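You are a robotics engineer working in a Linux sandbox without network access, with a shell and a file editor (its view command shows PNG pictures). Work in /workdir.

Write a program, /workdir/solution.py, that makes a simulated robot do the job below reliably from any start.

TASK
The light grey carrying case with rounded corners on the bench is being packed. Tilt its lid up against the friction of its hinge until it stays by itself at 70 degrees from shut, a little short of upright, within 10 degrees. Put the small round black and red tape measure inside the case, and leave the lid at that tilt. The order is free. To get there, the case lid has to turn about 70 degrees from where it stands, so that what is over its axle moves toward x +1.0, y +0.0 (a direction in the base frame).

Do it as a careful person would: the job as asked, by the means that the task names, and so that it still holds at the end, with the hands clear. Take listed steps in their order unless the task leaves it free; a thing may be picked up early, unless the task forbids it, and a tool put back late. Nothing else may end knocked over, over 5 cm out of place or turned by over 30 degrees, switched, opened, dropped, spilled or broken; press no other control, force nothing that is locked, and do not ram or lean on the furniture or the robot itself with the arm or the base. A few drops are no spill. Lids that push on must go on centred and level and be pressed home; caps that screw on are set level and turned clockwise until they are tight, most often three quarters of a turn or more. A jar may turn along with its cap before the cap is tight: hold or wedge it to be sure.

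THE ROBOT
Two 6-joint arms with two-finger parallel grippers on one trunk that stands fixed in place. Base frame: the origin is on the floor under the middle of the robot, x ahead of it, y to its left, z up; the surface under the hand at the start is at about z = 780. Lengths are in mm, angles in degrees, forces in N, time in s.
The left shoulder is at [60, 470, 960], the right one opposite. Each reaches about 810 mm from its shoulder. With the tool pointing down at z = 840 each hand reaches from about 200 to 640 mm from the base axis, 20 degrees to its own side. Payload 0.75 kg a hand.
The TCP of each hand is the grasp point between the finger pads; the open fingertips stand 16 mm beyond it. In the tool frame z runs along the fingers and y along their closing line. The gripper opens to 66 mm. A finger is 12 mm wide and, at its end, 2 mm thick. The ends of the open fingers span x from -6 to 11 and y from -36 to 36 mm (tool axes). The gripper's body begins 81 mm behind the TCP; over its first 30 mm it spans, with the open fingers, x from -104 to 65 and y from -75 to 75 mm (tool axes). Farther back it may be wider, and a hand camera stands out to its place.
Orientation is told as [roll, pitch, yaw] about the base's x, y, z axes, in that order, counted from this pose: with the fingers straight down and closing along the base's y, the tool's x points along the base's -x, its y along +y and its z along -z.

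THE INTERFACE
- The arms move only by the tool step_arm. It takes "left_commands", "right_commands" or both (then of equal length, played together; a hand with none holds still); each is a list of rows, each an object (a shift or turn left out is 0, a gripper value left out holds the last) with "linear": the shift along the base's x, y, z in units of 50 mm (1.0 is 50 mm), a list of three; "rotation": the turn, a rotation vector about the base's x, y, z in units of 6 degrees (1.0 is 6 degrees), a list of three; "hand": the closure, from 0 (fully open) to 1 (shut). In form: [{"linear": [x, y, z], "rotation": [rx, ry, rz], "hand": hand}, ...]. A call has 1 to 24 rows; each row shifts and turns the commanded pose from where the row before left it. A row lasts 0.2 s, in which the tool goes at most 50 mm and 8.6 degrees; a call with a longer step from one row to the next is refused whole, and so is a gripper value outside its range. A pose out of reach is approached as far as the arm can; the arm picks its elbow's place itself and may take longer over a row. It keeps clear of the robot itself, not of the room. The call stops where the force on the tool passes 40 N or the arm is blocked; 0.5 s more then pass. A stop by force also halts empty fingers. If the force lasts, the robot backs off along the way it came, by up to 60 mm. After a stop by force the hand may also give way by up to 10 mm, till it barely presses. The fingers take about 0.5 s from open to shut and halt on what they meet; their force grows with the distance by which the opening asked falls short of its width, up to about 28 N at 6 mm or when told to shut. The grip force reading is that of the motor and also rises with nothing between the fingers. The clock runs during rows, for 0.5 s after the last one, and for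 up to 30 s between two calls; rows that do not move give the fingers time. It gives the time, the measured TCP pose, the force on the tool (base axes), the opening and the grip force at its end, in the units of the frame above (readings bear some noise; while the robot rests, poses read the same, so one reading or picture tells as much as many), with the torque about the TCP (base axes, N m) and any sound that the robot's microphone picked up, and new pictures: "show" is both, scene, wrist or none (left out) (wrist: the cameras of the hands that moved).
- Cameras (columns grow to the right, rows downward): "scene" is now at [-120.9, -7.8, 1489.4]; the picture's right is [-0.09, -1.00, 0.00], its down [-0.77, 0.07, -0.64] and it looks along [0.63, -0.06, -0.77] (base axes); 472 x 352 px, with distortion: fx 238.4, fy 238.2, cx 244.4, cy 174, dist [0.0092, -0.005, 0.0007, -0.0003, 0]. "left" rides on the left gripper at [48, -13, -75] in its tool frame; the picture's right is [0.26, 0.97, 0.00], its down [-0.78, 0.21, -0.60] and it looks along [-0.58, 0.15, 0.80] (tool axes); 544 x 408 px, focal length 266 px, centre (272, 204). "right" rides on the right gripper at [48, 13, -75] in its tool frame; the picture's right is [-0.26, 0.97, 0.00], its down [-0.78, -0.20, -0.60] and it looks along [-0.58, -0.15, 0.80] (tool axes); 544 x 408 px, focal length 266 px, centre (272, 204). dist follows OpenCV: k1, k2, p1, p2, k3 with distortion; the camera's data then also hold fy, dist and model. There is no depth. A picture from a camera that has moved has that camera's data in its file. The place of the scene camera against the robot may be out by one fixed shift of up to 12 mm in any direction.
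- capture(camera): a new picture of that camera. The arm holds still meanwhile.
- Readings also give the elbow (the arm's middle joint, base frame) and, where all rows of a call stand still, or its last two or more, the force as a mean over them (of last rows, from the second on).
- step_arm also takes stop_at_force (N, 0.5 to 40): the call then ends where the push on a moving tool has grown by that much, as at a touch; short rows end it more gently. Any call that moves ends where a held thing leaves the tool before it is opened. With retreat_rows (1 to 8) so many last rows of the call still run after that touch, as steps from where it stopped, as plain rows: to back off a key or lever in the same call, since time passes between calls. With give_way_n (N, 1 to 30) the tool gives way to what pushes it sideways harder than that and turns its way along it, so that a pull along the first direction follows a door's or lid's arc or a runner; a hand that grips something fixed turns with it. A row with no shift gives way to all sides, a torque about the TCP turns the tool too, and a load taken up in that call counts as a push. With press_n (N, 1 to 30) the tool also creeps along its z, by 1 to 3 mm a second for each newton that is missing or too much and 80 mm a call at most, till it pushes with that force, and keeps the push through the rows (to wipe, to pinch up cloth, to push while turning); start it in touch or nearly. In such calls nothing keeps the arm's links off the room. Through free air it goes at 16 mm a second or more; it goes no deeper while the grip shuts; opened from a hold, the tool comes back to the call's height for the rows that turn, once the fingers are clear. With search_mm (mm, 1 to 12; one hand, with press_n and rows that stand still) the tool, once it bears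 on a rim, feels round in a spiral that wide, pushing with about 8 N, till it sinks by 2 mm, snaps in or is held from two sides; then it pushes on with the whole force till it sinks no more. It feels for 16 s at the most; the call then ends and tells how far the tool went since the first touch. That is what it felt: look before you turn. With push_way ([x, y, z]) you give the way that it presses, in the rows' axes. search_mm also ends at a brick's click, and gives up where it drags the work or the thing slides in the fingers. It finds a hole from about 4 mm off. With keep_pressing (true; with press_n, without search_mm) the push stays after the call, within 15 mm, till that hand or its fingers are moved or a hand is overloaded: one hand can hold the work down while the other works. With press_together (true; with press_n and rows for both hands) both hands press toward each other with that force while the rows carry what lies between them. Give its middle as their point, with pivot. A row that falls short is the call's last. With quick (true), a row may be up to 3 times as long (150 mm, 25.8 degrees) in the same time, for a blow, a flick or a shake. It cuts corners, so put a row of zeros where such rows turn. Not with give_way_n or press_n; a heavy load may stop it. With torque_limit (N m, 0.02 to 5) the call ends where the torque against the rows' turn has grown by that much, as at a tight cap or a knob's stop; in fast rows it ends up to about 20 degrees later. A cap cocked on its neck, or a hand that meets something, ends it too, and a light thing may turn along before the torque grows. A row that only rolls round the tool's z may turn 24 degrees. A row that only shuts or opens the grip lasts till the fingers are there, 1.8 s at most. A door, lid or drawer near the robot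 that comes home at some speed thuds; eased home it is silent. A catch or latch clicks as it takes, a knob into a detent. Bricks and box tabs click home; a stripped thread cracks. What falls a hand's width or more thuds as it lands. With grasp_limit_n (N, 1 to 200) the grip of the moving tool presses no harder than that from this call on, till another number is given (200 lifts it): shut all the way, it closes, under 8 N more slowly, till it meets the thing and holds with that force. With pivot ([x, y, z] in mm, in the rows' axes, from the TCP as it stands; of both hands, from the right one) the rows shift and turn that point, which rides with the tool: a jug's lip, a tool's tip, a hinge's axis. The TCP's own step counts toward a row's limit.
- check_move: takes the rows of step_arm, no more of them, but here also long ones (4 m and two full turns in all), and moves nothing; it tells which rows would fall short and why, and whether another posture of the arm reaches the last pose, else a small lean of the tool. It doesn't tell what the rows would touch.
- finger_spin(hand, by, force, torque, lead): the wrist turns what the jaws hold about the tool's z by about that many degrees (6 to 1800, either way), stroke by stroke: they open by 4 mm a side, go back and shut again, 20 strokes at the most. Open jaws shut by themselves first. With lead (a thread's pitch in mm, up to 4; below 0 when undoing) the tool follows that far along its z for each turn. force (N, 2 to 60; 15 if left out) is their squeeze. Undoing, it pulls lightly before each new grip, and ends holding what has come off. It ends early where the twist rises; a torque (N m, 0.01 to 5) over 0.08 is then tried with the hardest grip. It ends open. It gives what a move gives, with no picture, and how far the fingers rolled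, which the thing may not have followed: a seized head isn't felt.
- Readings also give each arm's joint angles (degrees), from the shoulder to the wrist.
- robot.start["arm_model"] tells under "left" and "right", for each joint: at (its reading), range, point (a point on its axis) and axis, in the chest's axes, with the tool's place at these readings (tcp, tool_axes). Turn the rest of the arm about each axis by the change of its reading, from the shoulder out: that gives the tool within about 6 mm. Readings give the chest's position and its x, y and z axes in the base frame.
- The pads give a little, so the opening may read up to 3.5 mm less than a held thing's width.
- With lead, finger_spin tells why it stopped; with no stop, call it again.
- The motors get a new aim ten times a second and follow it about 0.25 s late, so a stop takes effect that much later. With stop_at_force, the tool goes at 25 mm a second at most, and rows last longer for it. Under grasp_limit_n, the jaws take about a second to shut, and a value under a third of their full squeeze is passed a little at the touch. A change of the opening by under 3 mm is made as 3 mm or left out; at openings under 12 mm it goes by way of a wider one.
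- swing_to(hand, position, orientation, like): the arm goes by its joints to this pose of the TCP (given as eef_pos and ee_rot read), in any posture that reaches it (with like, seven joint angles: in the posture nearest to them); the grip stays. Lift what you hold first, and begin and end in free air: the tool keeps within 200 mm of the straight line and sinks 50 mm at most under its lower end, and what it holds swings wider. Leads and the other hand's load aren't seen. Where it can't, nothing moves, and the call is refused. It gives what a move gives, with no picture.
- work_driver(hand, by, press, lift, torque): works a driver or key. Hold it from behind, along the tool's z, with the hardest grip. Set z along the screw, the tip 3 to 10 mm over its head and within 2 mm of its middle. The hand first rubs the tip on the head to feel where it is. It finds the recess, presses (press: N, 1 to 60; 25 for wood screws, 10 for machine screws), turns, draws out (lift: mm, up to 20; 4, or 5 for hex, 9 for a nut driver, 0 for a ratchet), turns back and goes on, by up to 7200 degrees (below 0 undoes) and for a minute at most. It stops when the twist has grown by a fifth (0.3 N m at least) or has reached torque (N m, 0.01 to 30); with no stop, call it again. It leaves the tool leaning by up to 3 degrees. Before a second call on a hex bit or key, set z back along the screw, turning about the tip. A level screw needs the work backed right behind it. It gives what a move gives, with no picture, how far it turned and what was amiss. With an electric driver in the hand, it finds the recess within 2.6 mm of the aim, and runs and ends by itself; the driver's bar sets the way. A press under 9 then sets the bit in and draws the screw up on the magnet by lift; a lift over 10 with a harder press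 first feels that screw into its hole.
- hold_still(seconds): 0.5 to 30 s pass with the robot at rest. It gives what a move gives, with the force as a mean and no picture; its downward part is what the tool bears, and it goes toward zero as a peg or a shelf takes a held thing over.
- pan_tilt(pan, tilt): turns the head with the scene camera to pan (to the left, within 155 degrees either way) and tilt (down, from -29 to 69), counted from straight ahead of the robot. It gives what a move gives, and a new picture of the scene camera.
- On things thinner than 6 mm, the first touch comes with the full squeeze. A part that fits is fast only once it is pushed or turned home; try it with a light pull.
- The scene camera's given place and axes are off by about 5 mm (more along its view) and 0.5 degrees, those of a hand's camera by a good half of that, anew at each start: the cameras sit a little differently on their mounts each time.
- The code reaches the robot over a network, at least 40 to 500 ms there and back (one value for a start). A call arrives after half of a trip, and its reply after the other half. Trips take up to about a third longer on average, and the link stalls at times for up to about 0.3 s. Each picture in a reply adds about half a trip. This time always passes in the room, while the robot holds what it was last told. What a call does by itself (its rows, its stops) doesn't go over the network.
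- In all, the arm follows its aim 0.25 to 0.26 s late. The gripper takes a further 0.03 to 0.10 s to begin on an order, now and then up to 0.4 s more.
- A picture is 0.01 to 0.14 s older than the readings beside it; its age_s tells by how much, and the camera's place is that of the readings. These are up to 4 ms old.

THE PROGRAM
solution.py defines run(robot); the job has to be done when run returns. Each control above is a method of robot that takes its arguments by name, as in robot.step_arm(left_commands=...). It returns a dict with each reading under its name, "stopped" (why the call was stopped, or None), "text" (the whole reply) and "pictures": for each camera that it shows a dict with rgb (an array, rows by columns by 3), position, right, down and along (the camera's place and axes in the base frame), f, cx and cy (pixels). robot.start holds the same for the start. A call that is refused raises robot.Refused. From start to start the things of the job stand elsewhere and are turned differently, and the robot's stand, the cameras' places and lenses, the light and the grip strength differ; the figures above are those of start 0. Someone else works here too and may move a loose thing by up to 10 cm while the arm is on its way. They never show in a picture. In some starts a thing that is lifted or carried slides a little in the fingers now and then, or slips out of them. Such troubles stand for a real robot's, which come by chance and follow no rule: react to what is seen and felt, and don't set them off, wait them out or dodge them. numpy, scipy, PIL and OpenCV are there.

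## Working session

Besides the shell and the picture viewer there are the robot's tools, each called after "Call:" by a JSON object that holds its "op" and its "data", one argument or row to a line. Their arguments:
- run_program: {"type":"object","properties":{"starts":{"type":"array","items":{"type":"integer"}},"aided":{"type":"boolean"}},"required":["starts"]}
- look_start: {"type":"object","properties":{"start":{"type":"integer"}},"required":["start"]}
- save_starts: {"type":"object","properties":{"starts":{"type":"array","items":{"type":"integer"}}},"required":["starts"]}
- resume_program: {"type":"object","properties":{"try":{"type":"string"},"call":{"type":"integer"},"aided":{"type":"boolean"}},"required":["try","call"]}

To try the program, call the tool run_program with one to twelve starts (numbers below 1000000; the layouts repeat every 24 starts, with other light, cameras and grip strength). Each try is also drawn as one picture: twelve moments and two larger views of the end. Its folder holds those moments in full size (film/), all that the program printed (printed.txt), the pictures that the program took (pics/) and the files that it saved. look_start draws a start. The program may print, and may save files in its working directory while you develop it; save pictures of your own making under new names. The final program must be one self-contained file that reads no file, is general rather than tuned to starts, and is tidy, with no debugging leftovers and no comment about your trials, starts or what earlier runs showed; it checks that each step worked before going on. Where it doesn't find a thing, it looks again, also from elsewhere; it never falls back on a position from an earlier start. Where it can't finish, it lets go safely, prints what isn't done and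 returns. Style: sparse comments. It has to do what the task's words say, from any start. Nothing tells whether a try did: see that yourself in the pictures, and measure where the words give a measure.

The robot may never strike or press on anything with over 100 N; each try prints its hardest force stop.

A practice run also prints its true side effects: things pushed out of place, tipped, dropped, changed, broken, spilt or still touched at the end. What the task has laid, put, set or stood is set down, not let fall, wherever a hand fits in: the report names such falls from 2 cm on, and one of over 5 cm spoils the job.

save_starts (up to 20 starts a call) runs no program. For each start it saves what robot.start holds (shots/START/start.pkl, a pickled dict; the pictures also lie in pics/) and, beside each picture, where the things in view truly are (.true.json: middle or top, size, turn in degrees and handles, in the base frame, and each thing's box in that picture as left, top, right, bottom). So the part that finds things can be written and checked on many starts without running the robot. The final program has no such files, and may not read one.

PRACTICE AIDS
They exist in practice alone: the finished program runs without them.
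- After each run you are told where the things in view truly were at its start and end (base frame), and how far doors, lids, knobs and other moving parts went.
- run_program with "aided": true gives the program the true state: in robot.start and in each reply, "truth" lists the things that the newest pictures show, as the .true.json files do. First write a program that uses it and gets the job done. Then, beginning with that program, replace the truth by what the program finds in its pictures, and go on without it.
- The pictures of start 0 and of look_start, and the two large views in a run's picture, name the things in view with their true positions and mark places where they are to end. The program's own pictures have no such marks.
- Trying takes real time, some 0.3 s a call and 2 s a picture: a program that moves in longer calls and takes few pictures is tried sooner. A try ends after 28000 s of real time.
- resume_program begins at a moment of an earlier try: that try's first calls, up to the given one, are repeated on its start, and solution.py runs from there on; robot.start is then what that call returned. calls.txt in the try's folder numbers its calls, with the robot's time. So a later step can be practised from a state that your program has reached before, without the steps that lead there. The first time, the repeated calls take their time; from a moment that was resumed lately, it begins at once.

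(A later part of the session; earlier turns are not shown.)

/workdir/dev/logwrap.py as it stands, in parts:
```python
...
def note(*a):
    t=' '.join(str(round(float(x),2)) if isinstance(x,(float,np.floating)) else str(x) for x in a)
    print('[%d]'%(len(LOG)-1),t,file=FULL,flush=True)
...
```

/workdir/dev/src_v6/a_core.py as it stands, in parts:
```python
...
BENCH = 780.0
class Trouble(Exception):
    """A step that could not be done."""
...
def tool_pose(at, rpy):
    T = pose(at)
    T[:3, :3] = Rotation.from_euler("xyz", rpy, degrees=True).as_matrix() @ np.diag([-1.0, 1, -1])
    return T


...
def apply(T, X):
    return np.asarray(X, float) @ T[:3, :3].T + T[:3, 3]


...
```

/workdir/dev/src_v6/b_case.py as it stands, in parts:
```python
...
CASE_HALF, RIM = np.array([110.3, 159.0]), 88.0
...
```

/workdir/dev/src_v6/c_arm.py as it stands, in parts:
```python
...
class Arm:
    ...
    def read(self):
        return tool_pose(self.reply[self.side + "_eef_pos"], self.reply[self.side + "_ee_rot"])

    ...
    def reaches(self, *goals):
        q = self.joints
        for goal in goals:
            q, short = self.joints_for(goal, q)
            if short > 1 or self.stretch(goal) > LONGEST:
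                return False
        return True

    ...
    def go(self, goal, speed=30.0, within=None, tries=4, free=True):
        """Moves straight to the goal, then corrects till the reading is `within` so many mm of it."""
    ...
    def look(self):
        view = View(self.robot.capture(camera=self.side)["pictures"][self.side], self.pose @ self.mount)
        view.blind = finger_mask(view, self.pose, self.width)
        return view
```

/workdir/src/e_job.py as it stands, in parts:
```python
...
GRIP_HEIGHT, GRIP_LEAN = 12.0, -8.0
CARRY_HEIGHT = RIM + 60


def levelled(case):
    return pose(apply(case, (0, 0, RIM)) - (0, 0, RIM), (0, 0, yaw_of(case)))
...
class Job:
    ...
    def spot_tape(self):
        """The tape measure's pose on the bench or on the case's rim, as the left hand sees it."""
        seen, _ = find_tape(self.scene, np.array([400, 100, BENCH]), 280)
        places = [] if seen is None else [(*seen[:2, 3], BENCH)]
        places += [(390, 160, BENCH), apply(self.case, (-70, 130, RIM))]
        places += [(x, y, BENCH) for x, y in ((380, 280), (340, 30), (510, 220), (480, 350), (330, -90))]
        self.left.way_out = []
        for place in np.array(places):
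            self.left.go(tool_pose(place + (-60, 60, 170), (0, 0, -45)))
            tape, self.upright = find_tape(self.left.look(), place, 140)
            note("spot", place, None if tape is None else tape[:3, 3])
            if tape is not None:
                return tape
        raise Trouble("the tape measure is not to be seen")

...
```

View /workdir/dev/m0.png

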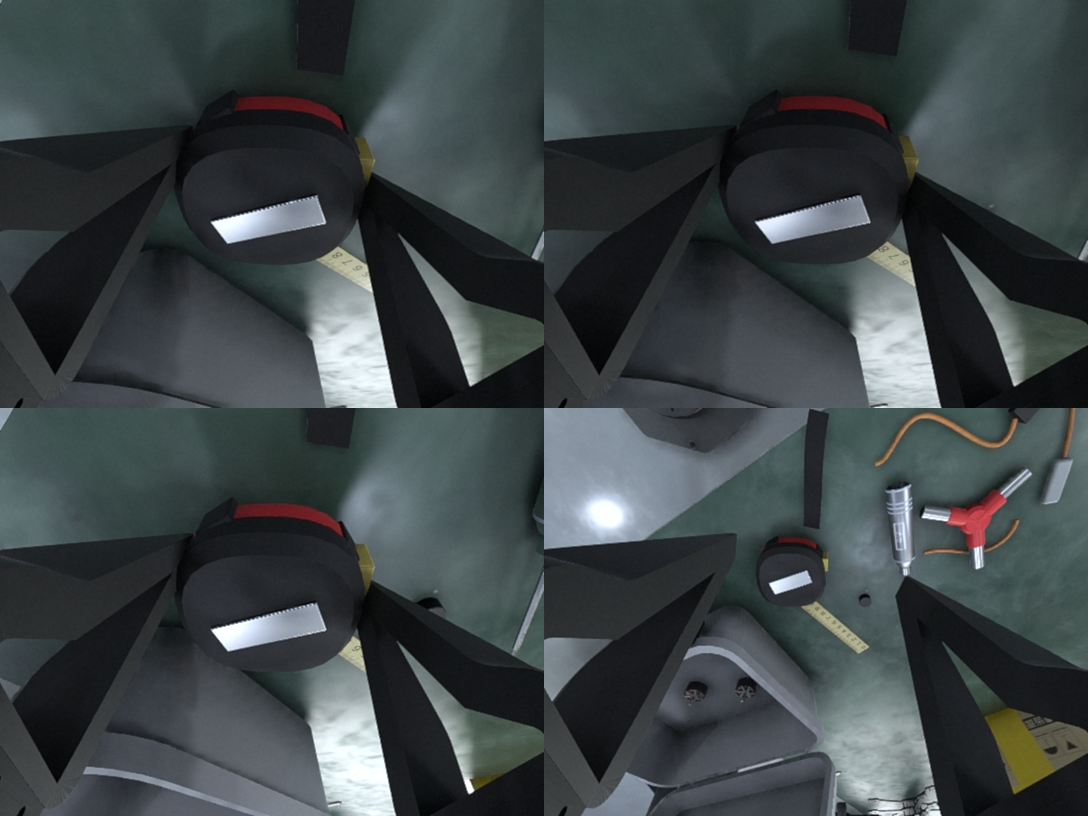

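Call:
{"op": "run_program", "data": {
  "starts": [112,113,114,115,116,117,118,119,120,121,122,123]
}}

```text
start 112: the program ran to its end; ended at 154 s after 72 calls; force stops 0; side effects: none; picture: runs/042_start112/film.png
truly, at the start (base frame, mm): case lid middle [492.0, -90.0, 894.0], turned to -0.0 degrees (shut 0.0, open 105.0); tape measure middle [357.0, 126.0, 795.0], turned 158.0 degrees; regulator lead middle [370.0, 407.0, 782.0]; receiver module middle [371.0, 368.0, 784.0], turned 120.0 degrees; antistatic bag middle [431.0, 540.0, 786.0], turned 180.0 degrees; antistatic bag middle [460.0, 497.0, 788.0], turned 180.0 degrees; voltage regulator middle [447.0, 376.0, 784.0], turned 160.0 degrees; grey carrying case middle [483.0, -90.0, 824.0], turned 0.0 degrees; receiver lead middle [365.0, 302.0, 782.0]
truly, at the end (base frame, mm): case lid middle [595.0, -89.0, 982.0], turned to 69.5 degrees (shut 0.0, open 105.0); tape measure middle [479.0, -16.0, 801.0], turned 157.0 degrees; grey carrying case top [498.0, -87.0, 786.0], turned -1.0 degrees; receiver module middle [371.0, 368.0, 784.0], turned 120.0 degrees; regulator lead middle [370.0, 407.0, 782.0]; receiver lead middle [365.0, 302.0, 782.0]; voltage regulator middle [447.0, 376.0, 784.0], turned 160.0 degrees; three-way socket wrench middle [439.0, 316.0, 788.0], turned 112.0 degrees; silver hex driver middle [462.0, 234.0, 790.0], turned -14.0 degrees; antistatic bag middle [460.0, 497.0, 788.0], turned 180.0 degrees; antistatic bag middle [431.0, 540.0, 786.0], turned 180.0 degrees; battery strap middle [338.0, 196.0, 781.0], its own corners [[381.0, 177.0, 781.0], [306.0, 229.0, 781.0], [296.0, 217.0, 779.0], [371.0, 165.0, 781.0]], 100% lying open
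truly, parts that move: case lid turns from 0 (shut) to 105 (open) degrees: -0 at the start, -0 to 69.6 on the way, 69.5 at the end
Done: the tape measure is in the case and the lid stands at 70 degrees.

start 113: the program ran to its end; ended at 183 s after 74 calls; force stops 0; side effects: none; picture: runs/042_start113/film.png
truly, at the start (base frame, mm): case lid middle [492.0, -40.0, 894.0], turned to -0.0 degrees (shut 0.0, open 105.0); tape measure middle [364.0, 172.0, 795.0], turned 154.0 degrees; battery strap middle [338.0, 246.0, 781.0], its own corners [[381.0, 227.0, 781.0], [306.0, 279.0, 781.0], [296.0, 267.0, 779.0], [371.0, 215.0, 781.0]], 100% lying open
truly, at the end (base frame, mm): case lid middle [597.0, -39.0, 982.0], turned to 72.0 degrees (shut 0.0, open 105.0); tape measure middle [462.0, 29.0, 801.0], turned -122.0 degrees; grey carrying case top [496.0, -38.0, 786.0], turned -1.0 degrees; receiver module middle [370.0, 418.0, 784.0], turned 120.0 degrees; receiver lead middle [364.0, 352.0, 782.0]; regulator lead middle [370.0, 458.0, 782.0]; three-way socket wrench middle [439.0, 366.0, 788.0], turned 112.0 degrees; silver hex driver middle [462.0, 285.0, 790.0], turned -14.0 degrees; voltage regulator middle [447.0, 426.0, 784.0], turned 160.0 degrees; battery strap middle [338.0, 246.0, 781.0], its own corners [[381.0, 227.0, 781.0], [306.0, 279.0, 781.0], [296.0, 267.0, 779.0], [371.0, 215.0, 781.0]], 100% lying open; servo lead middle [473.0, 353.0, 782.0]; antistatic bag middle [460.0, 547.0, 788.0], turned 180.0 degrees; antistatic bag middle [431.0, 590.0, 786.0], turned 180.0 degrees
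truly, parts that move: case lid turns from 0 (shut) to 105 (open) degrees: -0 at the start, -0 to 72 on the way, 72 at the end
Done: the tape measure is in the case and the lid stands at 72 degrees.

start 114: the program ran to its end; ended at 165 s after 73 calls; force stops 0; side effects: none; picture: runs/042_start114/film.png
truly, at the start (base frame, mm): case lid middle [492.0, -90.0, 894.0], turned to -0.0 degrees (shut 0.0, open 105.0); tape measure middle [420.0, 126.0, 796.0], turned -85.0 degrees; regulator lead middle [370.0, 408.0, 782.0]; receiver module middle [370.0, 368.0, 784.0], turned 120.0 degrees; antistatic bag middle [431.0, 540.0, 786.0], turned 180.0 degrees; antistatic bag middle [460.0, 497.0, 788.0], turned 180.0 degrees; voltage regulator middle [447.0, 376.0, 784.0], turned 160.0 degrees; grey carrying case middle [483.0, -90.0, 824.0], turned 0.0 degrees; receiver lead middle [364.0, 302.0, 782.0]
truly, at the end (base frame, mm): case lid middle [598.0, -89.0, 982.0], turned to 71.0 degrees (shut 0.0, open 105.0); tape measure middle [475.0, -17.0, 801.0], turned -135.0 degrees; grey carrying case top [498.0, -87.0, 786.0], turned -1.0 degrees; receiver module middle [370.0, 368.0, 784.0], turned 120.0 degrees; regulator lead middle [370.0, 408.0, 782.0]; receiver lead middle [364.0, 302.0, 782.0]; voltage regulator middle [447.0, 376.0, 784.0], turned 160.0 degrees; three-way socket wrench middle [439.0, 316.0, 788.0], turned 112.0 degrees; antistatic bag middle [460.0, 497.0, 788.0], turned 180.0 degrees; silver hex driver middle [462.0, 235.0, 790.0], turned -14.0 degrees; antistatic bag middle [431.0, 540.0, 786.0], turned 180.0 degrees; battery strap middle [338.0, 196.0, 781.0], its own corners [[381.0, 177.0, 781.0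], [306.0, 229.0, 781.0], [296.0, 217.0, 779.0], [371.0, 165.0, 781.0]], 100% lying open
truly, parts that move: case lid turns from 0 (shut) to 105 (open) degrees: -0 at the start, -0 to 71 on the way, 71 at the end
Done: the tape measure is in the case and the lid stands at 71 degrees.

start 115: the program ran to its end; ended at 148 s after 74 calls; force stops 0; side effects: none; picture: runs/042_start115/film.png
truly, at the start (base frame, mm): case lid middle [492.0, -40.0, 894.0], turned to -0.0 degrees (shut 0.0, open 105.0); tape measure middle [343.0, 191.0, 795.0], turned -44.0 degrees; battery strap middle [338.0, 246.0, 781.0], its own corners [[381.0, 227.0, 781.0], [306.0, 279.0, 781.0], [296.0, 267.0, 779.0], [371.0, 215.0, 781.0]], 100% lying open; grey carrying case middle [483.0, -40.0, 824.0], turned 0.0 degrees
truly, at the end (base frame, mm): case lid middle [597.0, -39.0, 982.0], turned to 71.1 degrees (shut 0.0, open 105.0); tape measure middle [465.0, 26.0, 801.0], turned 40.0 degrees; grey carrying case top [497.0, -37.0, 786.0], turned -1.0 degrees; receiver module middle [370.0, 418.0, 784.0], turned 120.0 degrees; receiver lead middle [364.0, 352.0, 782.0]; regulator lead middle [370.0, 458.0, 782.0]; three-way socket wrench middle [439.0, 366.0, 788.0], turned 112.0 degrees; silver hex driver middle [462.0, 285.0, 790.0], turned -14.0 degrees; battery strap middle [338.0, 246.0, 781.0], its own corners [[381.0, 227.0, 781.0], [306.0, 279.0, 781.0], [296.0, 267.0, 779.0], [371.0, 215.0, 781.0]], 100% lying open; antistatic bag middle [460.0, 547.0, 788.0], turned 180.0 degrees; antistatic bag middle [431.0, 590.0, 786.0], turned 180.0 degrees
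truly, parts that move: case lid turns from 0 (shut) to 105 (open) degrees: -0 at the start, -0 to 71.1 on the way, 71.1 at the end
Done: the tape measure is in the case and the lid stands at 72 degrees.

start 116: the program ran to its end; ended at 182 s after 75 calls; force stops 0; side effects: none; picture: runs/042_start116/film.png
truly, at the start (base frame, mm): case lid middle [492.0, -40.0, 894.0], turned to -0.0 degrees (shut 0.0, open 105.0); tape measure middle [343.0, 195.0, 795.0], turned 17.0 degrees; battery strap middle [339.0, 247.0, 781.0], its own corners [[383.0, 229.0, 782.0], [306.0, 278.0, 781.0], [296.0, 266.0, 779.0], [373.0, 217.0, 781.0]], 100% lying open
truly, at the end (base frame, mm): case lid middle [598.0, -39.0, 982.0], turned to 71.9 degrees (shut 0.0, open 105.0); tape measure middle [466.0, 25.0, 801.0], turned 72.0 degrees; grey carrying case top [496.0, -38.0, 786.0], turned -1.0 degrees; receiver module middle [370.0, 418.0, 784.0], turned 120.0 degrees; receiver lead middle [364.0, 352.0, 782.0]; regulator lead middle [370.0, 458.0, 782.0]; three-way socket wrench middle [439.0, 366.0, 788.0], turned 112.0 degrees; silver hex driver middle [462.0, 285.0, 790.0], turned -14.0 degrees; voltage regulator middle [447.0, 426.0, 784.0], turned 160.0 degrees; battery strap middle [339.0, 247.0, 781.0], its own corners [[383.0, 229.0, 782.0], [306.0, 278.0, 781.0], [296.0, 266.0, 779.0], [373.0, 217.0, 781.0]], 100% lying open; antistatic bag middle [460.0, 547.0, 788.0], turned 180.0 degrees; antistatic bag middle [431.0, 590.0, 786.0], turned 180.0 degrees; rubber bung middle [479.0, 232.0, 784.0], turned -180.0 degrees
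truly, parts that move: case lid turns from 0 (shut) to 105 (open) degrees: -0 at the start, -0 to 71.9 on the way, 71.9 at the end
Done: the tape measure is in the case and the lid stands at 73 degrees.

start 117: the program ran to its end; ended at 168 s after 79 calls; force stops 0; side effects: none; picture: runs/042_start117/film.png
truly, at the start (base frame, mm): case lid middle [492.0, -40.0, 894.0], turned to -0.0 degrees (shut 0.0, open 105.0); tape measure middle [412.0, 174.0, 795.0], turned 40.0 degrees; regulator lead middle [370.0, 457.0, 782.0]; receiver module middle [371.0, 418.0, 784.0], turned 120.0 degrees; receiver lead middle [365.0, 352.0, 782.0]; voltage regulator middle [447.0, 426.0, 784.0], turned 160.0 degrees; antistatic bag middle [460.0, 547.0, 788.0], turned 180.0 degrees; three-way socket wrench middle [439.0, 366.0, 788.0], turned 112.0 degrees; antistatic bag middle [431.0, 590.0, 786.0], turned 180.0 degrees; grey carrying case middle [483.0, -40.0, 824.0], turned 0.0 degrees; silver hex driver middle [462.0, 284.0, 790.0], turned -14.0 degrees
truly, at the end (base frame, mm): case lid middle [599.0, -39.0, 982.0], turned to 71.8 degrees (shut 0.0, open 105.0); tape measure middle [471.0, 27.0, 801.0], turned 89.0 degrees; grey carrying case top [497.0, -37.0, 786.0], turned -1.0 degrees; receiver module middle [371.0, 418.0, 784.0], turned 120.0 degrees; receiver lead middle [365.0, 352.0, 782.0]; regulator lead middle [370.0, 457.0, 782.0]; three-way socket wrench middle [439.0, 366.0, 788.0], turned 112.0 degrees; silver hex driver middle [462.0, 284.0, 790.0], turned -14.0 degrees; voltage regulator middle [447.0, 426.0, 784.0], turned 160.0 degrees; battery strap middle [338.0, 246.0, 781.0], its own corners [[381.0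, 227.0, 781.0], [306.0, 279.0, 781.0], [296.0, 267.0, 779.0], [371.0, 215.0, 781.0]], 100% lying open; antistatic bag middle [460.0, 547.0, 788.0], turned 180.0 degrees; antistatic bag middle [431.0, 590.0, 786.0], turned 180.0 degrees
truly, parts that move: case lid turns from 0 (shut) to 105 (open) degrees: -0 at the start, -0 to 71.8 on the way, 71.8 at the end
Done: the tape measure is in the case and the lid stands at 72 degrees.

start 118: the program ran to its end; ended at 179 s after 78 calls; force stops 0; side effects: none; picture: runs/042_start118/film.png
truly, at the start (base frame, mm): case lid middle [492.0, -90.0, 894.0], turned to -0.0 degrees (shut 0.0, open 105.0); tape measure middle [342.0, 137.0, 795.0], turned 35.0 degrees; regulator lead middle [370.0, 408.0, 782.0]; receiver module middle [370.0, 368.0, 784.0], turned 120.0 degrees; antistatic bag middle [431.0, 540.0, 786.0], turned 180.0 degrees; antistatic bag middle [460.0, 497.0, 788.0], turned 180.0 degrees; grey carrying case middle [483.0, -90.0, 824.0], turned 0.0 degrees; voltage regulator middle [447.0, 376.0, 784.0], turned 160.0 degrees; receiver lead middle [364.0, 302.0, 782.0]
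truly, at the end (base frame, mm): case lid middle [594.0, -89.0, 981.0], turned to 69.4 degrees (shut 0.0, open 105.0); tape measure middle [478.0, -21.0, 801.0], turned 7.0 degrees; grey carrying case top [498.0, -87.0, 786.0], turned -1.0 degrees; receiver module middle [370.0, 368.0, 784.0], turned 120.0 degrees; regulator lead middle [370.0, 408.0, 782.0]; receiver lead middle [364.0, 302.0, 782.0]; voltage regulator middle [447.0, 376.0, 784.0], turned 160.0 degrees; three-way socket wrench middle [439.0, 316.0, 788.0], turned 112.0 degrees; silver hex driver middle [462.0, 235.0, 790.0], turned -14.0 degrees; antistatic bag middle [460.0, 497.0, 788.0], turned 180.0 degrees; antistatic bag middle [431.0, 540.0, 786.0], turned 180.0 degrees; battery strap middle [338.0, 196.0, 781.0], its own corners [[381.0, 177.0, 781.0], [306.0, 229.0, 781.0], [296.0, 217.0, 779.0], [371.0, 165.0, 781.0]], 100% lying open
truly, parts that move: case lid turns from 0 (shut) to 105 (open) degrees: -0 at the start, -0 to 69.6 on the way, 69.4 at the end
Done: the tape measure is in the case and the lid stands at 70 degrees.

start 119: the program ran to its end; ended at 278 s after 135 calls; force stops 0; side effects: none; picture: runs/042_start119/film.png
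truly, at the start (base frame, mm): case lid middle [492.0, -40.0, 894.0], turned to -0.0 degrees (shut 0.0, open 105.0); tape measure middle [356.0, 176.0, 795.0], turned -73.0 degrees; battery strap middle [338.0, 246.0, 781.0], its own corners [[381.0, 227.0, 781.0], [306.0, 279.0, 781.0], [296.0, 267.0, 779.0], [371.0, 215.0, 781.0]], 100% lying open; grey carrying case middle [483.0, -40.0, 824.0], turned 0.0 degrees
truly, at the end (base frame, mm): case lid middle [596.0, -39.0, 982.0], turned to 70.4 degrees (shut 0.0, open 105.0); tape measure middle [464.0, 25.0, 801.0], turned -60.0 degrees; grey carrying case top [497.0, -37.0, 786.0], turned -1.0 degrees; receiver module middle [371.0, 418.0, 784.0], turned 120.0 degrees; receiver lead middle [365.0, 352.0, 782.0]; regulator lead middle [370.0, 457.0, 782.0]; three-way socket wrench middle [439.0, 366.0, 788.0], turned 112.0 degrees; silver hex driver middle [462.0, 284.0, 790.0], turned -14.0 degrees; voltage regulator middle [447.0, 426.0, 784.0], turned 160.0 degrees; battery strap middle [338.0, 246.0, 781.0], its own corners [[381.0, 227.0, 781.0], [306.0, 279.0, 781.0], [296.0, 267.0, 779.0], [371.0, 215.0, 781.0]], 100% lying open; servo lead middle [474.0, 353.0, 782.0]; antistatic bag middle [460.0, 547.0, 788.0], turned 180.0 degrees; antistatic bag middle [431.0, 590.0, 786.0], turned 180.0 degrees; rubber bung middle [479.0, 232.0, 784.0], turned 180.0 degrees
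truly, parts that move: case lid turns from 0 (shut) to 105 (open) degrees: -0 at the start, -0 to 70.5 on the way, 70.4 at the end
Trouble: the left arm: stopped in row 5 (left hand): the held thing left the tool; the commanded pose is now the measured one
Trouble: the left arm: stopped in row 5 (left hand): the held thing left the tool; the commanded pose is now the measured one
Done: the tape measure is in the case and the lid stands at 71 degrees.

start 120: the program ran to its end; ended at 155 s after 71 calls; force stops 0; side effects: none; picture: runs/042_start120/film.png
truly, at the start (base frame, mm): case lid middle [492.0, -90.0, 894.0], turned to -0.0 degrees (shut 0.0, open 105.0); tape measure middle [337.0, 144.0, 795.0], turned -155.0 degrees; regulator lead middle [370.0, 407.0, 782.0]; receiver module middle [371.0, 368.0, 784.0], turned 120.0 degrees; grey carrying case middle [483.0, -90.0, 824.0], turned 0.0 degrees; antistatic bag middle [431.0, 540.0, 786.0], turned 180.0 degrees; antistatic bag middle [460.0, 497.0, 788.0], turned 180.0 degrees; voltage regulator middle [447.0, 376.0, 784.0], turned 160.0 degrees; receiver lead middle [365.0, 302.0, 782.0]
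truly, at the end (base frame, mm): case lid middle [597.0, -89.0, 982.0], turned to 70.2 degrees (shut 0.0, open 105.0); tape measure middle [475.0, -9.0, 801.0], turned -179.0 degrees; grey carrying case top [499.0, -88.0, 786.0], turned 0.0 degrees; receiver module middle [371.0, 368.0, 784.0], turned 120.0 degrees; regulator lead middle [370.0, 407.0, 782.0]; receiver lead middle [365.0, 302.0, 782.0]; voltage regulator middle [447.0, 376.0, 784.0], turned 160.0 degrees; three-way socket wrench middle [439.0, 316.0, 788.0], turned 112.0 degrees; antistatic bag middle [460.0, 497.0, 788.0], turned 180.0 degrees; silver hex driver middle [462.0, 234.0, 790.0], turned -14.0 degrees; antistatic bag middle [431.0, 540.0, 786.0], turned 180.0 degrees; servo lead middle [473.0, 303.0, 782.0]; battery strap middle [338.0, 196.0, 781.0], its own corners [[381.0, 177.0, 781.0], [306.0, 229.0, 781.0], [296.0, 217.0, 779.0], [371.0, 165.0, 781.0]], 100% lying open
truly, parts that move: case lid turns from 0 (shut) to 105 (open) degrees: -0 at the start, -0 to 70.3 on the way, 70.2 at the end
Done: the tape measure is in the case and the lid stands at 71 degrees.

start 121: the program ran to its end; ended at 148 s after 70 calls; force stops 0; side effects: none; picture: runs/042_start121/film.png
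truly, at the start (base frame, mm): case lid middle [542.0, -40.0, 894.0], turned to -0.0 degrees (shut 0.0, open 105.0); tape measure middle [392.0, 182.0, 795.0], turned 168.0 degrees; regulator lead middle [420.0, 458.0, 782.0]; receiver module middle [420.0, 418.0, 784.0], turned 120.0 degrees; receiver lead middle [414.0, 352.0, 782.0]; voltage regulator middle [497.0, 426.0, 784.0], turned 160.0 degrees; antistatic bag middle [481.0, 590.0, 786.0], turned 180.0 degrees; antistatic bag middle [510.0, 547.0, 788.0], turned 180.0 degrees; three-way socket wrench middle [489.0, 366.0, 788.0], turned 112.0 degrees; silver hex driver middle [512.0, 285.0, 790.0], turned -14.0 degrees; battery strap middle [388.0, 246.0, 781.0], its own corners [[431.0, 227.0, 781.0], [356.0, 279.0, 781.0], [346.0, 267.0, 779.0], [421.0, 215.0, 781.0]], 100% lying open
truly, at the end (base frame, mm): case lid middle [648.0, -39.0, 982.0], turned to 71.4 degrees (shut 0.0, open 105.0); tape measure middle [523.0, 30.0, 801.0], turned -129.0 degrees; grey carrying case top [547.0, -37.0, 786.0], turned -1.0 degrees; receiver module middle [420.0, 418.0, 784.0], turned 120.0 degrees; receiver lead middle [414.0, 352.0, 782.0]; regulator lead middle [420.0, 458.0, 782.0]; battery strap middle [388.0, 246.0, 781.0], its own corners [[431.0, 227.0, 781.0], [356.0, 279.0, 781.0], [346.0, 267.0, 779.0], [421.0, 215.0, 781.0]], 100% lying open; silver hex driver middle [512.0, 285.0, 790.0], turned -14.0 degrees; three-way socket wrench middle [489.0, 366.0, 788.0], turned 112.0 degrees; voltage regulator middle [497.0, 426.0, 784.0], turned 160.0 degrees; antistatic bag middle [510.0, 547.0, 788.0], turned 180.0 degrees
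truly, parts that move: case lid turns from 0 (shut) to 105 (open) degrees: -0 at the start, -0 to 71.4 on the way, 71.4 at the end
Done: the tape measure is in the case and the lid stands at 72 degrees.

start 122: the program ran to its end; ended at 245 s after 105 calls; force stops 0; side effects: none; picture: runs/042_start122/film.png
truly, at the start (base frame, mm): case lid middle [492.0, -90.0, 894.0], turned to -0.0 degrees (shut 0.0, open 105.0); tape measure middle [394.0, 144.0, 796.0], turned 116.0 degrees; regulator lead middle [370.0, 408.0, 782.0]; receiver module middle [370.0, 368.0, 784.0], turned 120.0 degrees; antistatic bag middle [431.0, 540.0, 786.0], turned 180.0 degrees; antistatic bag middle [460.0, 497.0, 788.0], turned 180.0 degrees; voltage regulator middle [447.0, 376.0, 784.0], turned 160.0 degrees; receiver lead middle [364.0, 302.0, 782.0]
truly, at the end (base frame, mm): case lid middle [600.0, -89.0, 982.0], turned to 71.8 degrees (shut 0.0, open 105.0); tape measure middle [478.0, -22.0, 801.0], turned 52.0 degrees; grey carrying case top [499.0, -89.0, 786.0], turned 0.0 degrees; receiver module middle [370.0, 368.0, 784.0], turned 120.0 degrees; regulator lead middle [370.0, 408.0, 782.0]; receiver lead middle [364.0, 302.0, 782.0]; voltage regulator middle [447.0, 376.0, 784.0], turned 160.0 degrees; three-way socket wrench middle [439.0, 316.0, 788.0], turned 112.0 degrees; silver hex driver middle [462.0, 235.0, 790.0], turned -14.0 degrees; antistatic bag middle [460.0, 497.0, 788.0], turned 180.0 degrees; antistatic bag middle [431.0, 540.0, 786.0], turned 180.0 degrees; battery strap middle [338.0, 196.0, 781.0], its own corners [[381.0, 177.0, 782.0], [306.0, 229.0, 781.0], [296.0, 217.0, 779.0], [370.0, 166.0, 781.0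]], 100% lying open
truly, parts that move: case lid turns from 0 (shut) to 105 (open) degrees: -0 at the start, -0 to 71.9 on the way, 71.8 at the end
Trouble: the left arm: stopped in row 5 (left hand): the held thing left the tool; the commanded pose is now the measured one
Done: the tape measure is in the case and the lid stands at 72 degrees.

start 123: the program ran to its end; ended at 147 s after 72 calls; force stops 0; side effects: none; picture: runs/042_start123/film.png
truly, at the start (base frame, mm): case lid middle [492.0, -90.0, 894.0], turned to -0.0 degrees (shut 0.0, open 105.0); tape measure middle [345.0, 135.0, 795.0], turned -148.0 degrees; regulator lead middle [370.0, 407.0, 782.0]; receiver module middle [371.0, 368.0, 784.0], turned 120.0 degrees; antistatic bag middle [431.0, 540.0, 786.0], turned 180.0 degrees; antistatic bag middle [460.0, 497.0, 788.0], turned 180.0 degrees; grey carrying case middle [483.0, -90.0, 824.0], turned 0.0 degrees; voltage regulator middle [447.0, 376.0, 784.0], turned 160.0 degrees; receiver lead middle [365.0, 302.0, 782.0]
truly, at the end (base frame, mm): case lid middle [597.0, -89.0, 982.0], turned to 70.6 degrees (shut 0.0, open 105.0); tape measure middle [476.0, -14.0, 801.0], turned 179.0 degrees; grey carrying case top [498.0, -87.0, 786.0], turned -1.0 degrees; receiver module middle [371.0, 368.0, 784.0], turned 120.0 degrees; regulator lead middle [370.0, 407.0, 782.0]; receiver lead middle [365.0, 302.0, 782.0]; voltage regulator middle [447.0, 376.0, 784.0], turned 160.0 degrees; three-way socket wrench middle [439.0, 316.0, 788.0], turned 112.0 degrees; antistatic bag middle [460.0, 497.0, 788.0], turned 180.0 degrees; silver hex driver middle [462.0, 234.0, 790.0], turned -14.0 degrees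; antistatic bag middle [431.0, 540.0, 786.0], turned 180.0 degrees; battery strap middle [338.0, 196.0, 781.0], its own corners [[381.0, 177.0, 781.0], [306.0, 229.0, 781.0], [296.0, 217.0, 779.0], [371.0, 165.0, 781.0]], 100% lying open
truly, parts that move: case lid turns from 0 (shut) to 105 (open) degrees: -0 at the start, -0 to 70.6 on the way, 70.6 at the end
Done: the tape measure is in the case and the lid stands at 71 degrees.
```

```bash
cd /workdir && for r in 036_start11 036_start2 037_start11 037_start7 025_start4; do echo == $r; grep -n -B7 -A3 "^\[.*left the tool" runs/$r/full.txt | grep -v "case lid\|carrying case" | cut -c1-175; done | head -120
```

```text
== 036_start11
75-[48]    TRUE tape measure [437.0, 165.0, 795.0] -93.0 0 None
76-[49] tape [434.9 165.7 782.3] tip [-10.5   0.   11.4] [ 0.3 -0.2  0.7] 0.81
77-[50]     t 107.3 l [430.4, 172.8, 809.9] [-2.9, -7.8, -30.3] F [-13.5, 9.9, 2.7] w 65.1 21.4 q [38, 31, 96, 2, 45, 6]  
78-[50]    TRUE tape measure [437.0, 164.0, 796.0] -93.0 0 None
79-[51]     t 109.2 l [430.0, 173.0, 825.4] [-2.9, -7.6, -30.2] F [0.5, 0.9, -12.5] w 65.1 20.8 q [38, 29, 95, 2, 48, 6]  
80-[51]    TRUE tape measure [437.0, 165.0, 811.0] -93.0 0 None
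81-[52] tape [435.2 166.  798. ] tip [-10.3   0.1  11.2] [ 0.4 -0.4  0.7] 0.81
82:[53]     t 111.9 l [429.4, 171.5, 893.9] [-3.3, -7.8, -30.4] F [0.0, -1.0, -0.1] w 0.0 16.2 q [38, 23, 91, 3, 58, 6] stopped in row 4 (left hand): the held thing left the t
83-[53]    TRUE tape measure [433.0, 167.0, 795.0] -95.0 0 None
84->>> Trouble: the left arm: stopped in row 4 (left hand): the held thing left the tool; the commanded pose is now the measured one
85-[54]     t 113.8 l [415.2, 177.6, 952.1] [-2.6, -9.5, -30.6] F [14.0, -9.8, -2.0] w 0.0 17.4 q [39, 16, 91, 1, 64, 8]  
--
112-[76]     t 162.2 l [427.3, 174.6, 808.4] [-3.0, -7.8, -33.4] F [-14.4, 9.5, 1.9] w 66.0 0.4 q [38, 31, 96, 3, 45, 2]  
113-[76]    TRUE tape measure [434.0, 166.0, 795.0] -95.0 0 None
114-[77] tape [432.2 166.7 782.3] tip [-10.7   0.4   9.9] [-0.   0.2 -0.7] 0.79
115-[78]     t 164.4 l [427.6, 174.4, 808.4] [-3.0, -7.9, -33.4] F [-6.0, 3.7, 5.4] w 65.4 20.4 q [38, 31, 96, 3, 45, 2]  
116-[79]     t 166.3 l [427.4, 174.7, 826.6] [-3.1, -7.5, -33.5] F [-0.5, -0.7, -11.3] w 65.1 20.9 q [38, 29, 96, 3, 48, 2]  
117-[79]    TRUE tape measure [434.0, 166.0, 814.0] -95.0 0 None
118-[80] tape [432.4 167.2 800.4] tip [-10.7   0.4   9.9] [ 0.2  0.2 -0.4] 0.8
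119:[81]     t 168.8 l [429.5, 172.7, 894.1] [-3.3, -8.1, -33.8] F [-1.1, 1.0, -0.6] w 0.0 16.4 q [38, 23, 91, 3, 58, 2] stopped in row 4 (left hand): the held thing left the 
120-[81]    TRUE tape measure [433.0, 167.0, 795.0] -98.0 0 None
121->>> Trouble: the left arm: stopped in row 4 (left hand): the held thing left the tool; the commanded pose is now the measured one
122-[82]     t 170.8 l [409.4, 181.7, 950.3] [-3.9, -9.9, -34.3] F [13.6, -11.2, -2.5] w 0.0 16.8 q [38, 14, 93, 4, 62, 2]  
== 036_start2
282-[177]    TRUE tape measure [439.0, 167.0, 795.0] 78.0 0 None
283-[178] tape [440.5 177.6 779.2] tip [-11.5   0.1  11.3] [-0.1 -0.3 -2.2] 0.87
284-[179]     t 363.8 l [432.8, 181.3, 807.9] [-2.1, -4.6, -25.6] F [-12.0, 8.0, 0.9] w 65.1 32.0 q [37, 32, 93, 2, 49, 11]  
285-[179]    TRUE tape measure [439.0, 167.0, 796.0] 78.0 0 None
286-[180]     t 365.6 l [432.7, 181.6, 825.6] [-1.9, -4.2, -25.6] F [-1.4, -1.1, -10.4] w 65.1 31.7 q [37, 31, 92, 1, 53, 11]  
287-[180]    TRUE tape measure [439.0, 168.0, 814.0] 78.0 1 None
288-[181] tape [440.5 178.3 796.8] tip [-11.5   0.3  11.4] [-0.1 -0.2 -3. ] 0.94
289:[182]     t 367.9 l [432.6, 181.0, 901.2] [-2.3, -4.9, -25.7] F [2.1, -2.6, 1.4] w 0.0 24.2 q [37, 24, 88, 1, 63, 11] stopped in row 5 (left hand): the held thing left the
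290-[182]    TRUE tape measure [431.0, 173.0, 795.0] 81.0 0 None
291->>> Trouble: the left arm: stopped in row 5 (left hand): the held thing left the tool; the commanded pose is now the measured one
292-[183]     t 369.8 l [409.9, 190.4, 957.9] [-2.6, -6.9, -28.6] F [14.7, -11.3, -1.6] w 0.0 24.1 q [38, 15, 91, 2, 68, 9]  
== 037_start11
73-[47]    TRUE tape measure [438.0, 165.0, 795.0] -93.0 0 None
74-[48] tape [436.  165.5 782.4] tip [-10.5   0.2  12.7] [-0.2  0.   0.2] 0.8
75-[49]     t 102.4 l [431.2, 172.7, 811.3] [-3.2, -7.8, -30.8] F [-7.5, 6.7, 4.3] w 65.1 21.4 q [38, 31, 95, 3, 46, 5]  
76-[49]    TRUE tape measure [438.0, 164.0, 796.0] -93.0 0 None
77-[50]     t 104.1 l [426.5, 179.6, 826.0] [-3.4, -7.2, -31.4] F [12.9, -10.1, -8.7] w 65.1 21.2 q [37, 28, 96, 4, 48, 3]  
78-[50]    TRUE tape measure [433.0, 172.0, 810.0] -94.0 0 None
79-[51] tape [431.5 172.5 796.8] tip [-10.6   0.1  12.9] [-0.3  0.2  0. ] 0.8
80:[52]     t 106.8 l [427.5, 177.2, 904.0] [-3.9, -8.1, -31.2] F [2.3, -2.9, 0.7] w 0.0 16.3 q [37, 21, 92, 4, 59, 4] stopped in row 5 (left hand): the held thing left the to
81-[52]    TRUE tape measure [427.0, 172.0, 795.0] -97.0 0 None
82->>> Trouble: the left arm: stopped in row 5 (left hand): the held thing left the tool; the commanded pose is now the measured one
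83-[53]     t 108.3 l [431.5, 172.3, 934.9] [-2.6, -9.1, -31.2] F [0.4, -0.5, -8.7] w 0.0 16.9 q [38, 20, 88, 2, 63, 6]  
--
167-[111]    TRUE tape measure [407.0, 128.0, 795.0] -65.0 0 None
168-[112] tape [406.3 128.2 782.9] tip [-10.8  -0.1  11.6] [-0.1 -0.  -0.5] 0.81
169-[113]     t 224.8 l [398.8, 133.7, 810.1] [-3.1, -6.6, -17.4] F [-6.0, 5.6, 4.8] w 65.1 20.0 q [45, 32, 94, 0, 47, 28]  
170-[113]    TRUE tape measure [407.0, 127.0, 796.0] -65.0 0 None
171-[114]     t 226.7 l [389.0, 140.1, 827.6] [-2.7, -6.5, -17.3] F [12.5, -12.5, -8.4] w 65.4 21.2 q [45, 28, 96, -1, 49, 28]  
172-[114]    TRUE tape measure [398.0, 134.0, 813.0] -64.0 1 None
173-[115] tape [397.  134.8 800.5] tip [-10.6  -0.1  11.4] [ 0.1 -0.2 -0.5] 0.83
174:[116]     t 229.5 l [388.5, 136.7, 933.5] [-3.7, -7.2, -18.7] F [-1.1, 1.4, 0.3] w 0.0 15.7 q [45, 19, 89, 0, 64, 26] stopped in row 6 (left hand): the held thing left the
175-[116]    TRUE tape measure [391.0, 138.0, 795.0] -61.0 0 None
176->>> Trouble: the left arm: stopped in row 6 (left hand): the held thing left the tool; the commanded pose is now the measured one
177-[117]     t 230.6 l [386.6, 137.7, 928.2] [-3.6, -6.4, -18.7] F [0.5, -3.0, 6.2] w 0.0 15.7 q [45, 20, 89, 0, 64, 26]  
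== 037_start7
399-[263]    TRUE tape measure [470.0, 160.0, 797.0] -142.0 2 None
400-[264] tape [472.9 161.5 779.4] tip [-12.4   0.4  11.4] [ 0.5 -0.1 -3.4] 0.6
401-[265]     t 489.6 l [467.4, 169.8, 807.0] [2.0, -5.7, -71.9] F [-7.1, 5.2, 2.6] w 65.1 31.4 q [36, 38, 84, 2, 53, -37]  
402-[265]    TRUE tape measure [471.0, 160.0, 797.0] -142.0 2 None
403-[266]     t 491.4 l [466.9, 190.5, 825.5] [1.9, -5.5, -71.5] F [17.1, -10.9, -7.9] w 65.1 31.5 q [34, 34, 87, 2, 54, -39]  
404-[266]    TRUE tape measure [471.0, 180.0, 815.0] -142.0 2 None
405-[267] tape [472.6 182.7 798.5] tip [-10.9   0.6  10.5] [ 0.8 -2.  -3.8] 0.74
406:[268]     t 493.7 l [468.1, 187.0, 904.7] [2.3, -6.0, -71.2] F [0.7, -1.3, 0.2] w 0.0 21.2 q [34, 27, 81, 2, 65, -38] stopped in row 4 (left hand): the held thing left the
407-[268]    TRUE tape measure [471.0, 188.0, 797.0] -140.0 2 None
408->>> Trouble: the left arm: stopped in row 4 (left hand): the held thing left the tool; the commanded pose is now the measured one
409-[269]     t 495.1 l [472.9, 186.3, 935.8] [3.1, -6.2, -71.2] F [-2.1, 1.6, -9.4] w 0.0 21.7 q [34, 26, 77, 1, 70, -38]  
== 025_start4
81-[52] tape [371.1 184.6 792.8] tip [-14.   -0.1  12. ] [ 0.2  1.2 -0.1] 0.73
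82-[53]     t 122.5 l [364.6, 193.0, 925.1] [3.5, -4.2, -56.1] F [2.5, -2.0, -11.5] w 65.3 19.4 q [44, 12, 102, -3, 62, -11]  
83-[53]    TRUE tape measure [368.0, 179.0, 915.0] 130.0 0 None
84-[54]     t 128.7 l [385.3, 152.6, 923.9] [5.6, -21.5, -7.6] F [-9.7, 12.7, -2.6] w 65.3 20.0 q [53, 16, 99, -23, 56, 57]  
85-[54]    TRUE tape measure [394.0, 151.0, 913.0] 180.0 13 None
86-[55] tape [401.  155.2 894.4] tip [-13.7  -0.2  11.8] [-0.2  0.4  0.1] 0.95
87-[55] case [504.4 -34.5 775.1] [-0.  -0.2  0. ] 0.78 238 [ 3.9 -2.   4.9]
88:[56]     t 131.7 l [422.5, 84.6, 921.1] [4.3, -22.2, -7.3] F [-1.0, 2.2, -0.7] w 0.0 13.9 q [54, 29, 78, -22, 62, 56] stopped in row 4 (left hand): the held thing left the 
89-[56]    TRUE tape measure [429.0, 115.0, 883.0] -169.0 0 None
90->>> Trouble: the left arm: stopped in row 4 (left hand): the held thing left the tool; the commanded pose is now the measured one
91-[57]     t 133.9 l [391.1, 141.8, 935.8] [4.2, -22.1, -8.0] F [10.3, -15.1, -0.9] w 0.0 15.1 q [52, 16, 96, -22, 57, 56]  
```

```bash
cd /workdir && python3 - <<'E'
p='src/e_job.py';s=open(p).read()
old=s[s.index("        seen, _ = find_tape(self.scene"):s.index('        raise Trouble("the tape measure is not to be seen")')]
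new='''        seen, _ = find_tape(self.scene, np.array([400, 100, BENCH]), 280)
        places = [] if seen is None else [np.r_[seen[:2, 3], BENCH]]
        self.left.way_out = []
        for place in places + list(apply(self.case, LOOKOUTS)):
            over = tool_pose(place + (-60, 60, 170), (0, 0, -45))
            if self.left.reaches(over):
                self.left.go(over)
                tape, self.upright = find_tape(self.left.look(), place, 140)
                note("spot", place, None if tape is None else tape[:3, 3])
                if tape is not None:
                    return tape
'''
s=s.replace(old,new)
s=s.replace('''CARRY_HEIGHT = RIM + 60
''','''CARRY_HEIGHT = RIM + 60
# Places round the case (its frame) that the hand's camera searches in turn.
LOOKOUTS = ((-110, 220, 0), (-70, 130, RIM), (-120, 340, 0), (-160, 80, 0), (10, 280, 0), (-20, 400, 0), (-170, -30, 0))
''')
open(p,'w').write(s)
E
cat > dev/x12.py <<'E'

_ft=find_tape;BLIND=[1]
def find_tape(view,middle,radius):
    if radius==280: return None,None
    r=_ft(view,middle,radius)
    if radius==140 and BLIND:
        note('spot hidden',None if r[0] is None else r[0][:3,3]);return None,None
    return r
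_sp=Job.spot_tape
def _nsp(self):
    try: return _sp(self)
    finally: BLIND.clear()
Job.spot_tape=_nsp
E
./build.sh dev/x12.py
```

```text
(no output)
```

Call:
{"op": "run_program", "data": {
  "starts": [7,11,22],
  "aided": true
}}

```text
start 7: the program ran to its end; ended at 187 s after 95 calls; force stops 0; side effects: none; picture: runs/043_start7/film.png
truly, at the start (base frame, mm): case lid middle [492.0, -40.0, 894.0], turned to -0.0 degrees (shut 0.0, open 105.0); tape measure middle [398.0, 186.0, 795.0], turned -126.0 degrees; regulator lead middle [370.0, 457.0, 782.0]; receiver module middle [371.0, 418.0, 784.0], turned 120.0 degrees; receiver lead middle [365.0, 352.0, 782.0]; voltage regulator middle [447.0, 426.0, 784.0], turned 160.0 degrees; antistatic bag middle [460.0, 547.0, 788.0], turned 180.0 degrees; three-way socket wrench middle [439.0, 366.0, 788.0], turned 112.0 degrees; antistatic bag middle [431.0, 590.0, 786.0], turned 180.0 degrees; silver hex driver middle [462.0, 284.0, 790.0], turned -14.0 degrees
truly, at the end (base frame, mm): case lid middle [595.0, -39.0, 982.0], turned to 70.8 degrees (shut 0.0, open 105.0); tape measure middle [466.0, 27.0, 801.0], turned -72.0 degrees; grey carrying case top [496.0, -38.0, 786.0], turned -1.0 degrees; receiver module middle [371.0, 418.0, 784.0], turned 120.0 degrees; receiver lead middle [365.0, 352.0, 782.0]; regulator lead middle [370.0, 457.0, 782.0]; three-way socket wrench middle [439.0, 366.0, 788.0], turned 112.0 degrees; silver hex driver middle [462.0, 284.0, 790.0], turned -14.0 degrees; voltage regulator middle [447.0, 426.0, 784.0], turned 160.0 degrees; battery strap middle [338.0, 246.0, 781.0], its own corners [[381.0, 227.0, 781.0], [306.0, 279.0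, 781.0], [296.0, 267.0, 779.0], [371.0, 215.0, 781.0]], 100% lying open; servo lead middle [474.0, 353.0, 782.0]; antistatic bag middle [460.0, 547.0, 788.0], turned 180.0 degrees; antistatic bag middle [431.0, 590.0, 786.0], turned 180.0 degrees
truly, parts that move: case lid turns from 0 (shut) to 105 (open) degrees: -0 at the start, -0 to 70.9 on the way, 70.8 at the end
Trouble: the tape measure is not to be seen
Done: the tape measure is in the case and the lid stands at 72 degrees.

start 11: the program ran to its end; ended at 206 s after 97 calls; force stops 0; side effects: none; picture: runs/043_start11/film.png
truly, at the start (base frame, mm): case lid middle [542.0, -40.0, 894.0], turned to -0.0 degrees (shut 0.0, open 105.0); tape measure middle [436.0, 166.0, 795.0], turned -92.0 degrees; battery strap middle [388.0, 246.0, 781.0], its own corners [[431.0, 227.0, 781.0], [356.0, 279.0, 781.0], [346.0, 267.0, 779.0], [421.0, 215.0, 781.0]], 100% lying open
truly, at the end (base frame, mm): case lid middle [647.0, -38.0, 982.0], turned to 70.3 degrees (shut 0.0, open 105.0); tape measure middle [520.0, 32.0, 801.0], turned -64.0 degrees; grey carrying case top [549.0, -36.0, 786.0], turned -1.0 degrees; receiver module middle [420.0, 418.0, 784.0], turned 120.0 degrees; receiver lead middle [414.0, 352.0, 782.0]; regulator lead middle [420.0, 458.0, 782.0]; battery strap middle [388.0, 246.0, 781.0], its own corners [[431.0, 227.0, 781.0], [356.0, 279.0, 781.0], [346.0, 267.0, 779.0], [421.0, 215.0, 781.0]], 100% lying open; silver hex driver middle [512.0, 285.0, 790.0], turned -14.0 degrees; three-way socket wrench middle [489.0, 366.0, 788.0], turned 112.0 degrees; antistatic bag middle [510.0, 547.0, 788.0], turned 180.0 degrees
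truly, parts that move: case lid turns from 0 (shut) to 105 (open) degrees: -0 at the start, -0 to 70.3 on the way, 70.3 at the end
Trouble: the tape measure is not to be seen
Done: the tape measure is in the case and the lid stands at 72 degrees.

start 22: the program ran to its end; ended at 546 s after 246 calls; force stops 0; side effects: tape measure was dropped, not set down; tape measure was let fall 9 cm into its place; picture: runs/043_start22/film.png
truly, at the start (base frame, mm): case lid middle [492.0, -90.0, 894.0], turned to -0.0 degrees (shut 0.0, open 105.0); tape measure middle [342.0, 137.0, 795.0], turned 35.0 degrees; regulator lead middle [370.0, 408.0, 782.0]; receiver module middle [370.0, 368.0, 784.0], turned 120.0 degrees; antistatic bag middle [431.0, 540.0, 786.0], turned 180.0 degrees; antistatic bag middle [460.0, 497.0, 788.0], turned 180.0 degrees; voltage regulator middle [447.0, 376.0, 784.0], turned 160.0 degrees; receiver lead middle [364.0, 302.0, 782.0]; grey carrying case middle [483.0, -90.0, 824.0], turned 0.0 degrees
truly, at the end (base frame, mm): case lid middle [597.0, -89.0, 982.0], turned to 70.5 degrees (shut 0.0, open 105.0); tape measure middle [325.0, 177.0, 796.0], turned 36.0 degrees; grey carrying case top [498.0, -87.0, 786.0], turned -1.0 degrees; receiver module middle [370.0, 368.0, 784.0], turned 120.0 degrees; regulator lead middle [370.0, 408.0, 782.0]; receiver lead middle [364.0, 302.0, 782.0]; voltage regulator middle [447.0, 376.0, 784.0], turned 160.0 degrees; three-way socket wrench middle [439.0, 316.0, 788.0], turned 112.0 degrees; silver hex driver middle [462.0, 235.0, 790.0], turned -14.0 degrees; antistatic bag middle [460.0, 497.0, 788.0], turned 180.0 degrees; servo lead middle [473.0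, 303.0, 782.0]; antistatic bag middle [431.0, 540.0, 786.0], turned 180.0 degrees; battery strap middle [336.0, 199.0, 781.0], its own corners [[380.0, 179.0, 782.0], [305.0, 231.0, 781.0], [294.0, 219.0, 780.0], [369.0, 168.0, 781.0]], 100% lying open
truly, parts that move: case lid turns from 0 (shut) to 105 (open) degrees: -0 at the start, -0 to 70.5 on the way, 70.5 at the end
Trouble: the tape measure is not to be seen
Trouble: the left arm: stopped in row 6 (left hand): the held thing left the tool; the commanded pose is now the measured one
Trouble: the left arm: stopped in row 7 (left hand): the held thing left the tool; the commanded pose is now the measured one
Trouble: the tape measure is not to be seen
Trouble: the tape measure is not to be seen
Trouble: the tape measure is not to be seen
Trouble: the tape measure is not to be seen
Trouble: the tape measure is not to be seen
Trouble: the tape measure is not to be seen
Trouble: the tape measure is not to be seen
Trouble: the tape measure is not to be seen
Not done: the tape measure was not seen in the case.
```

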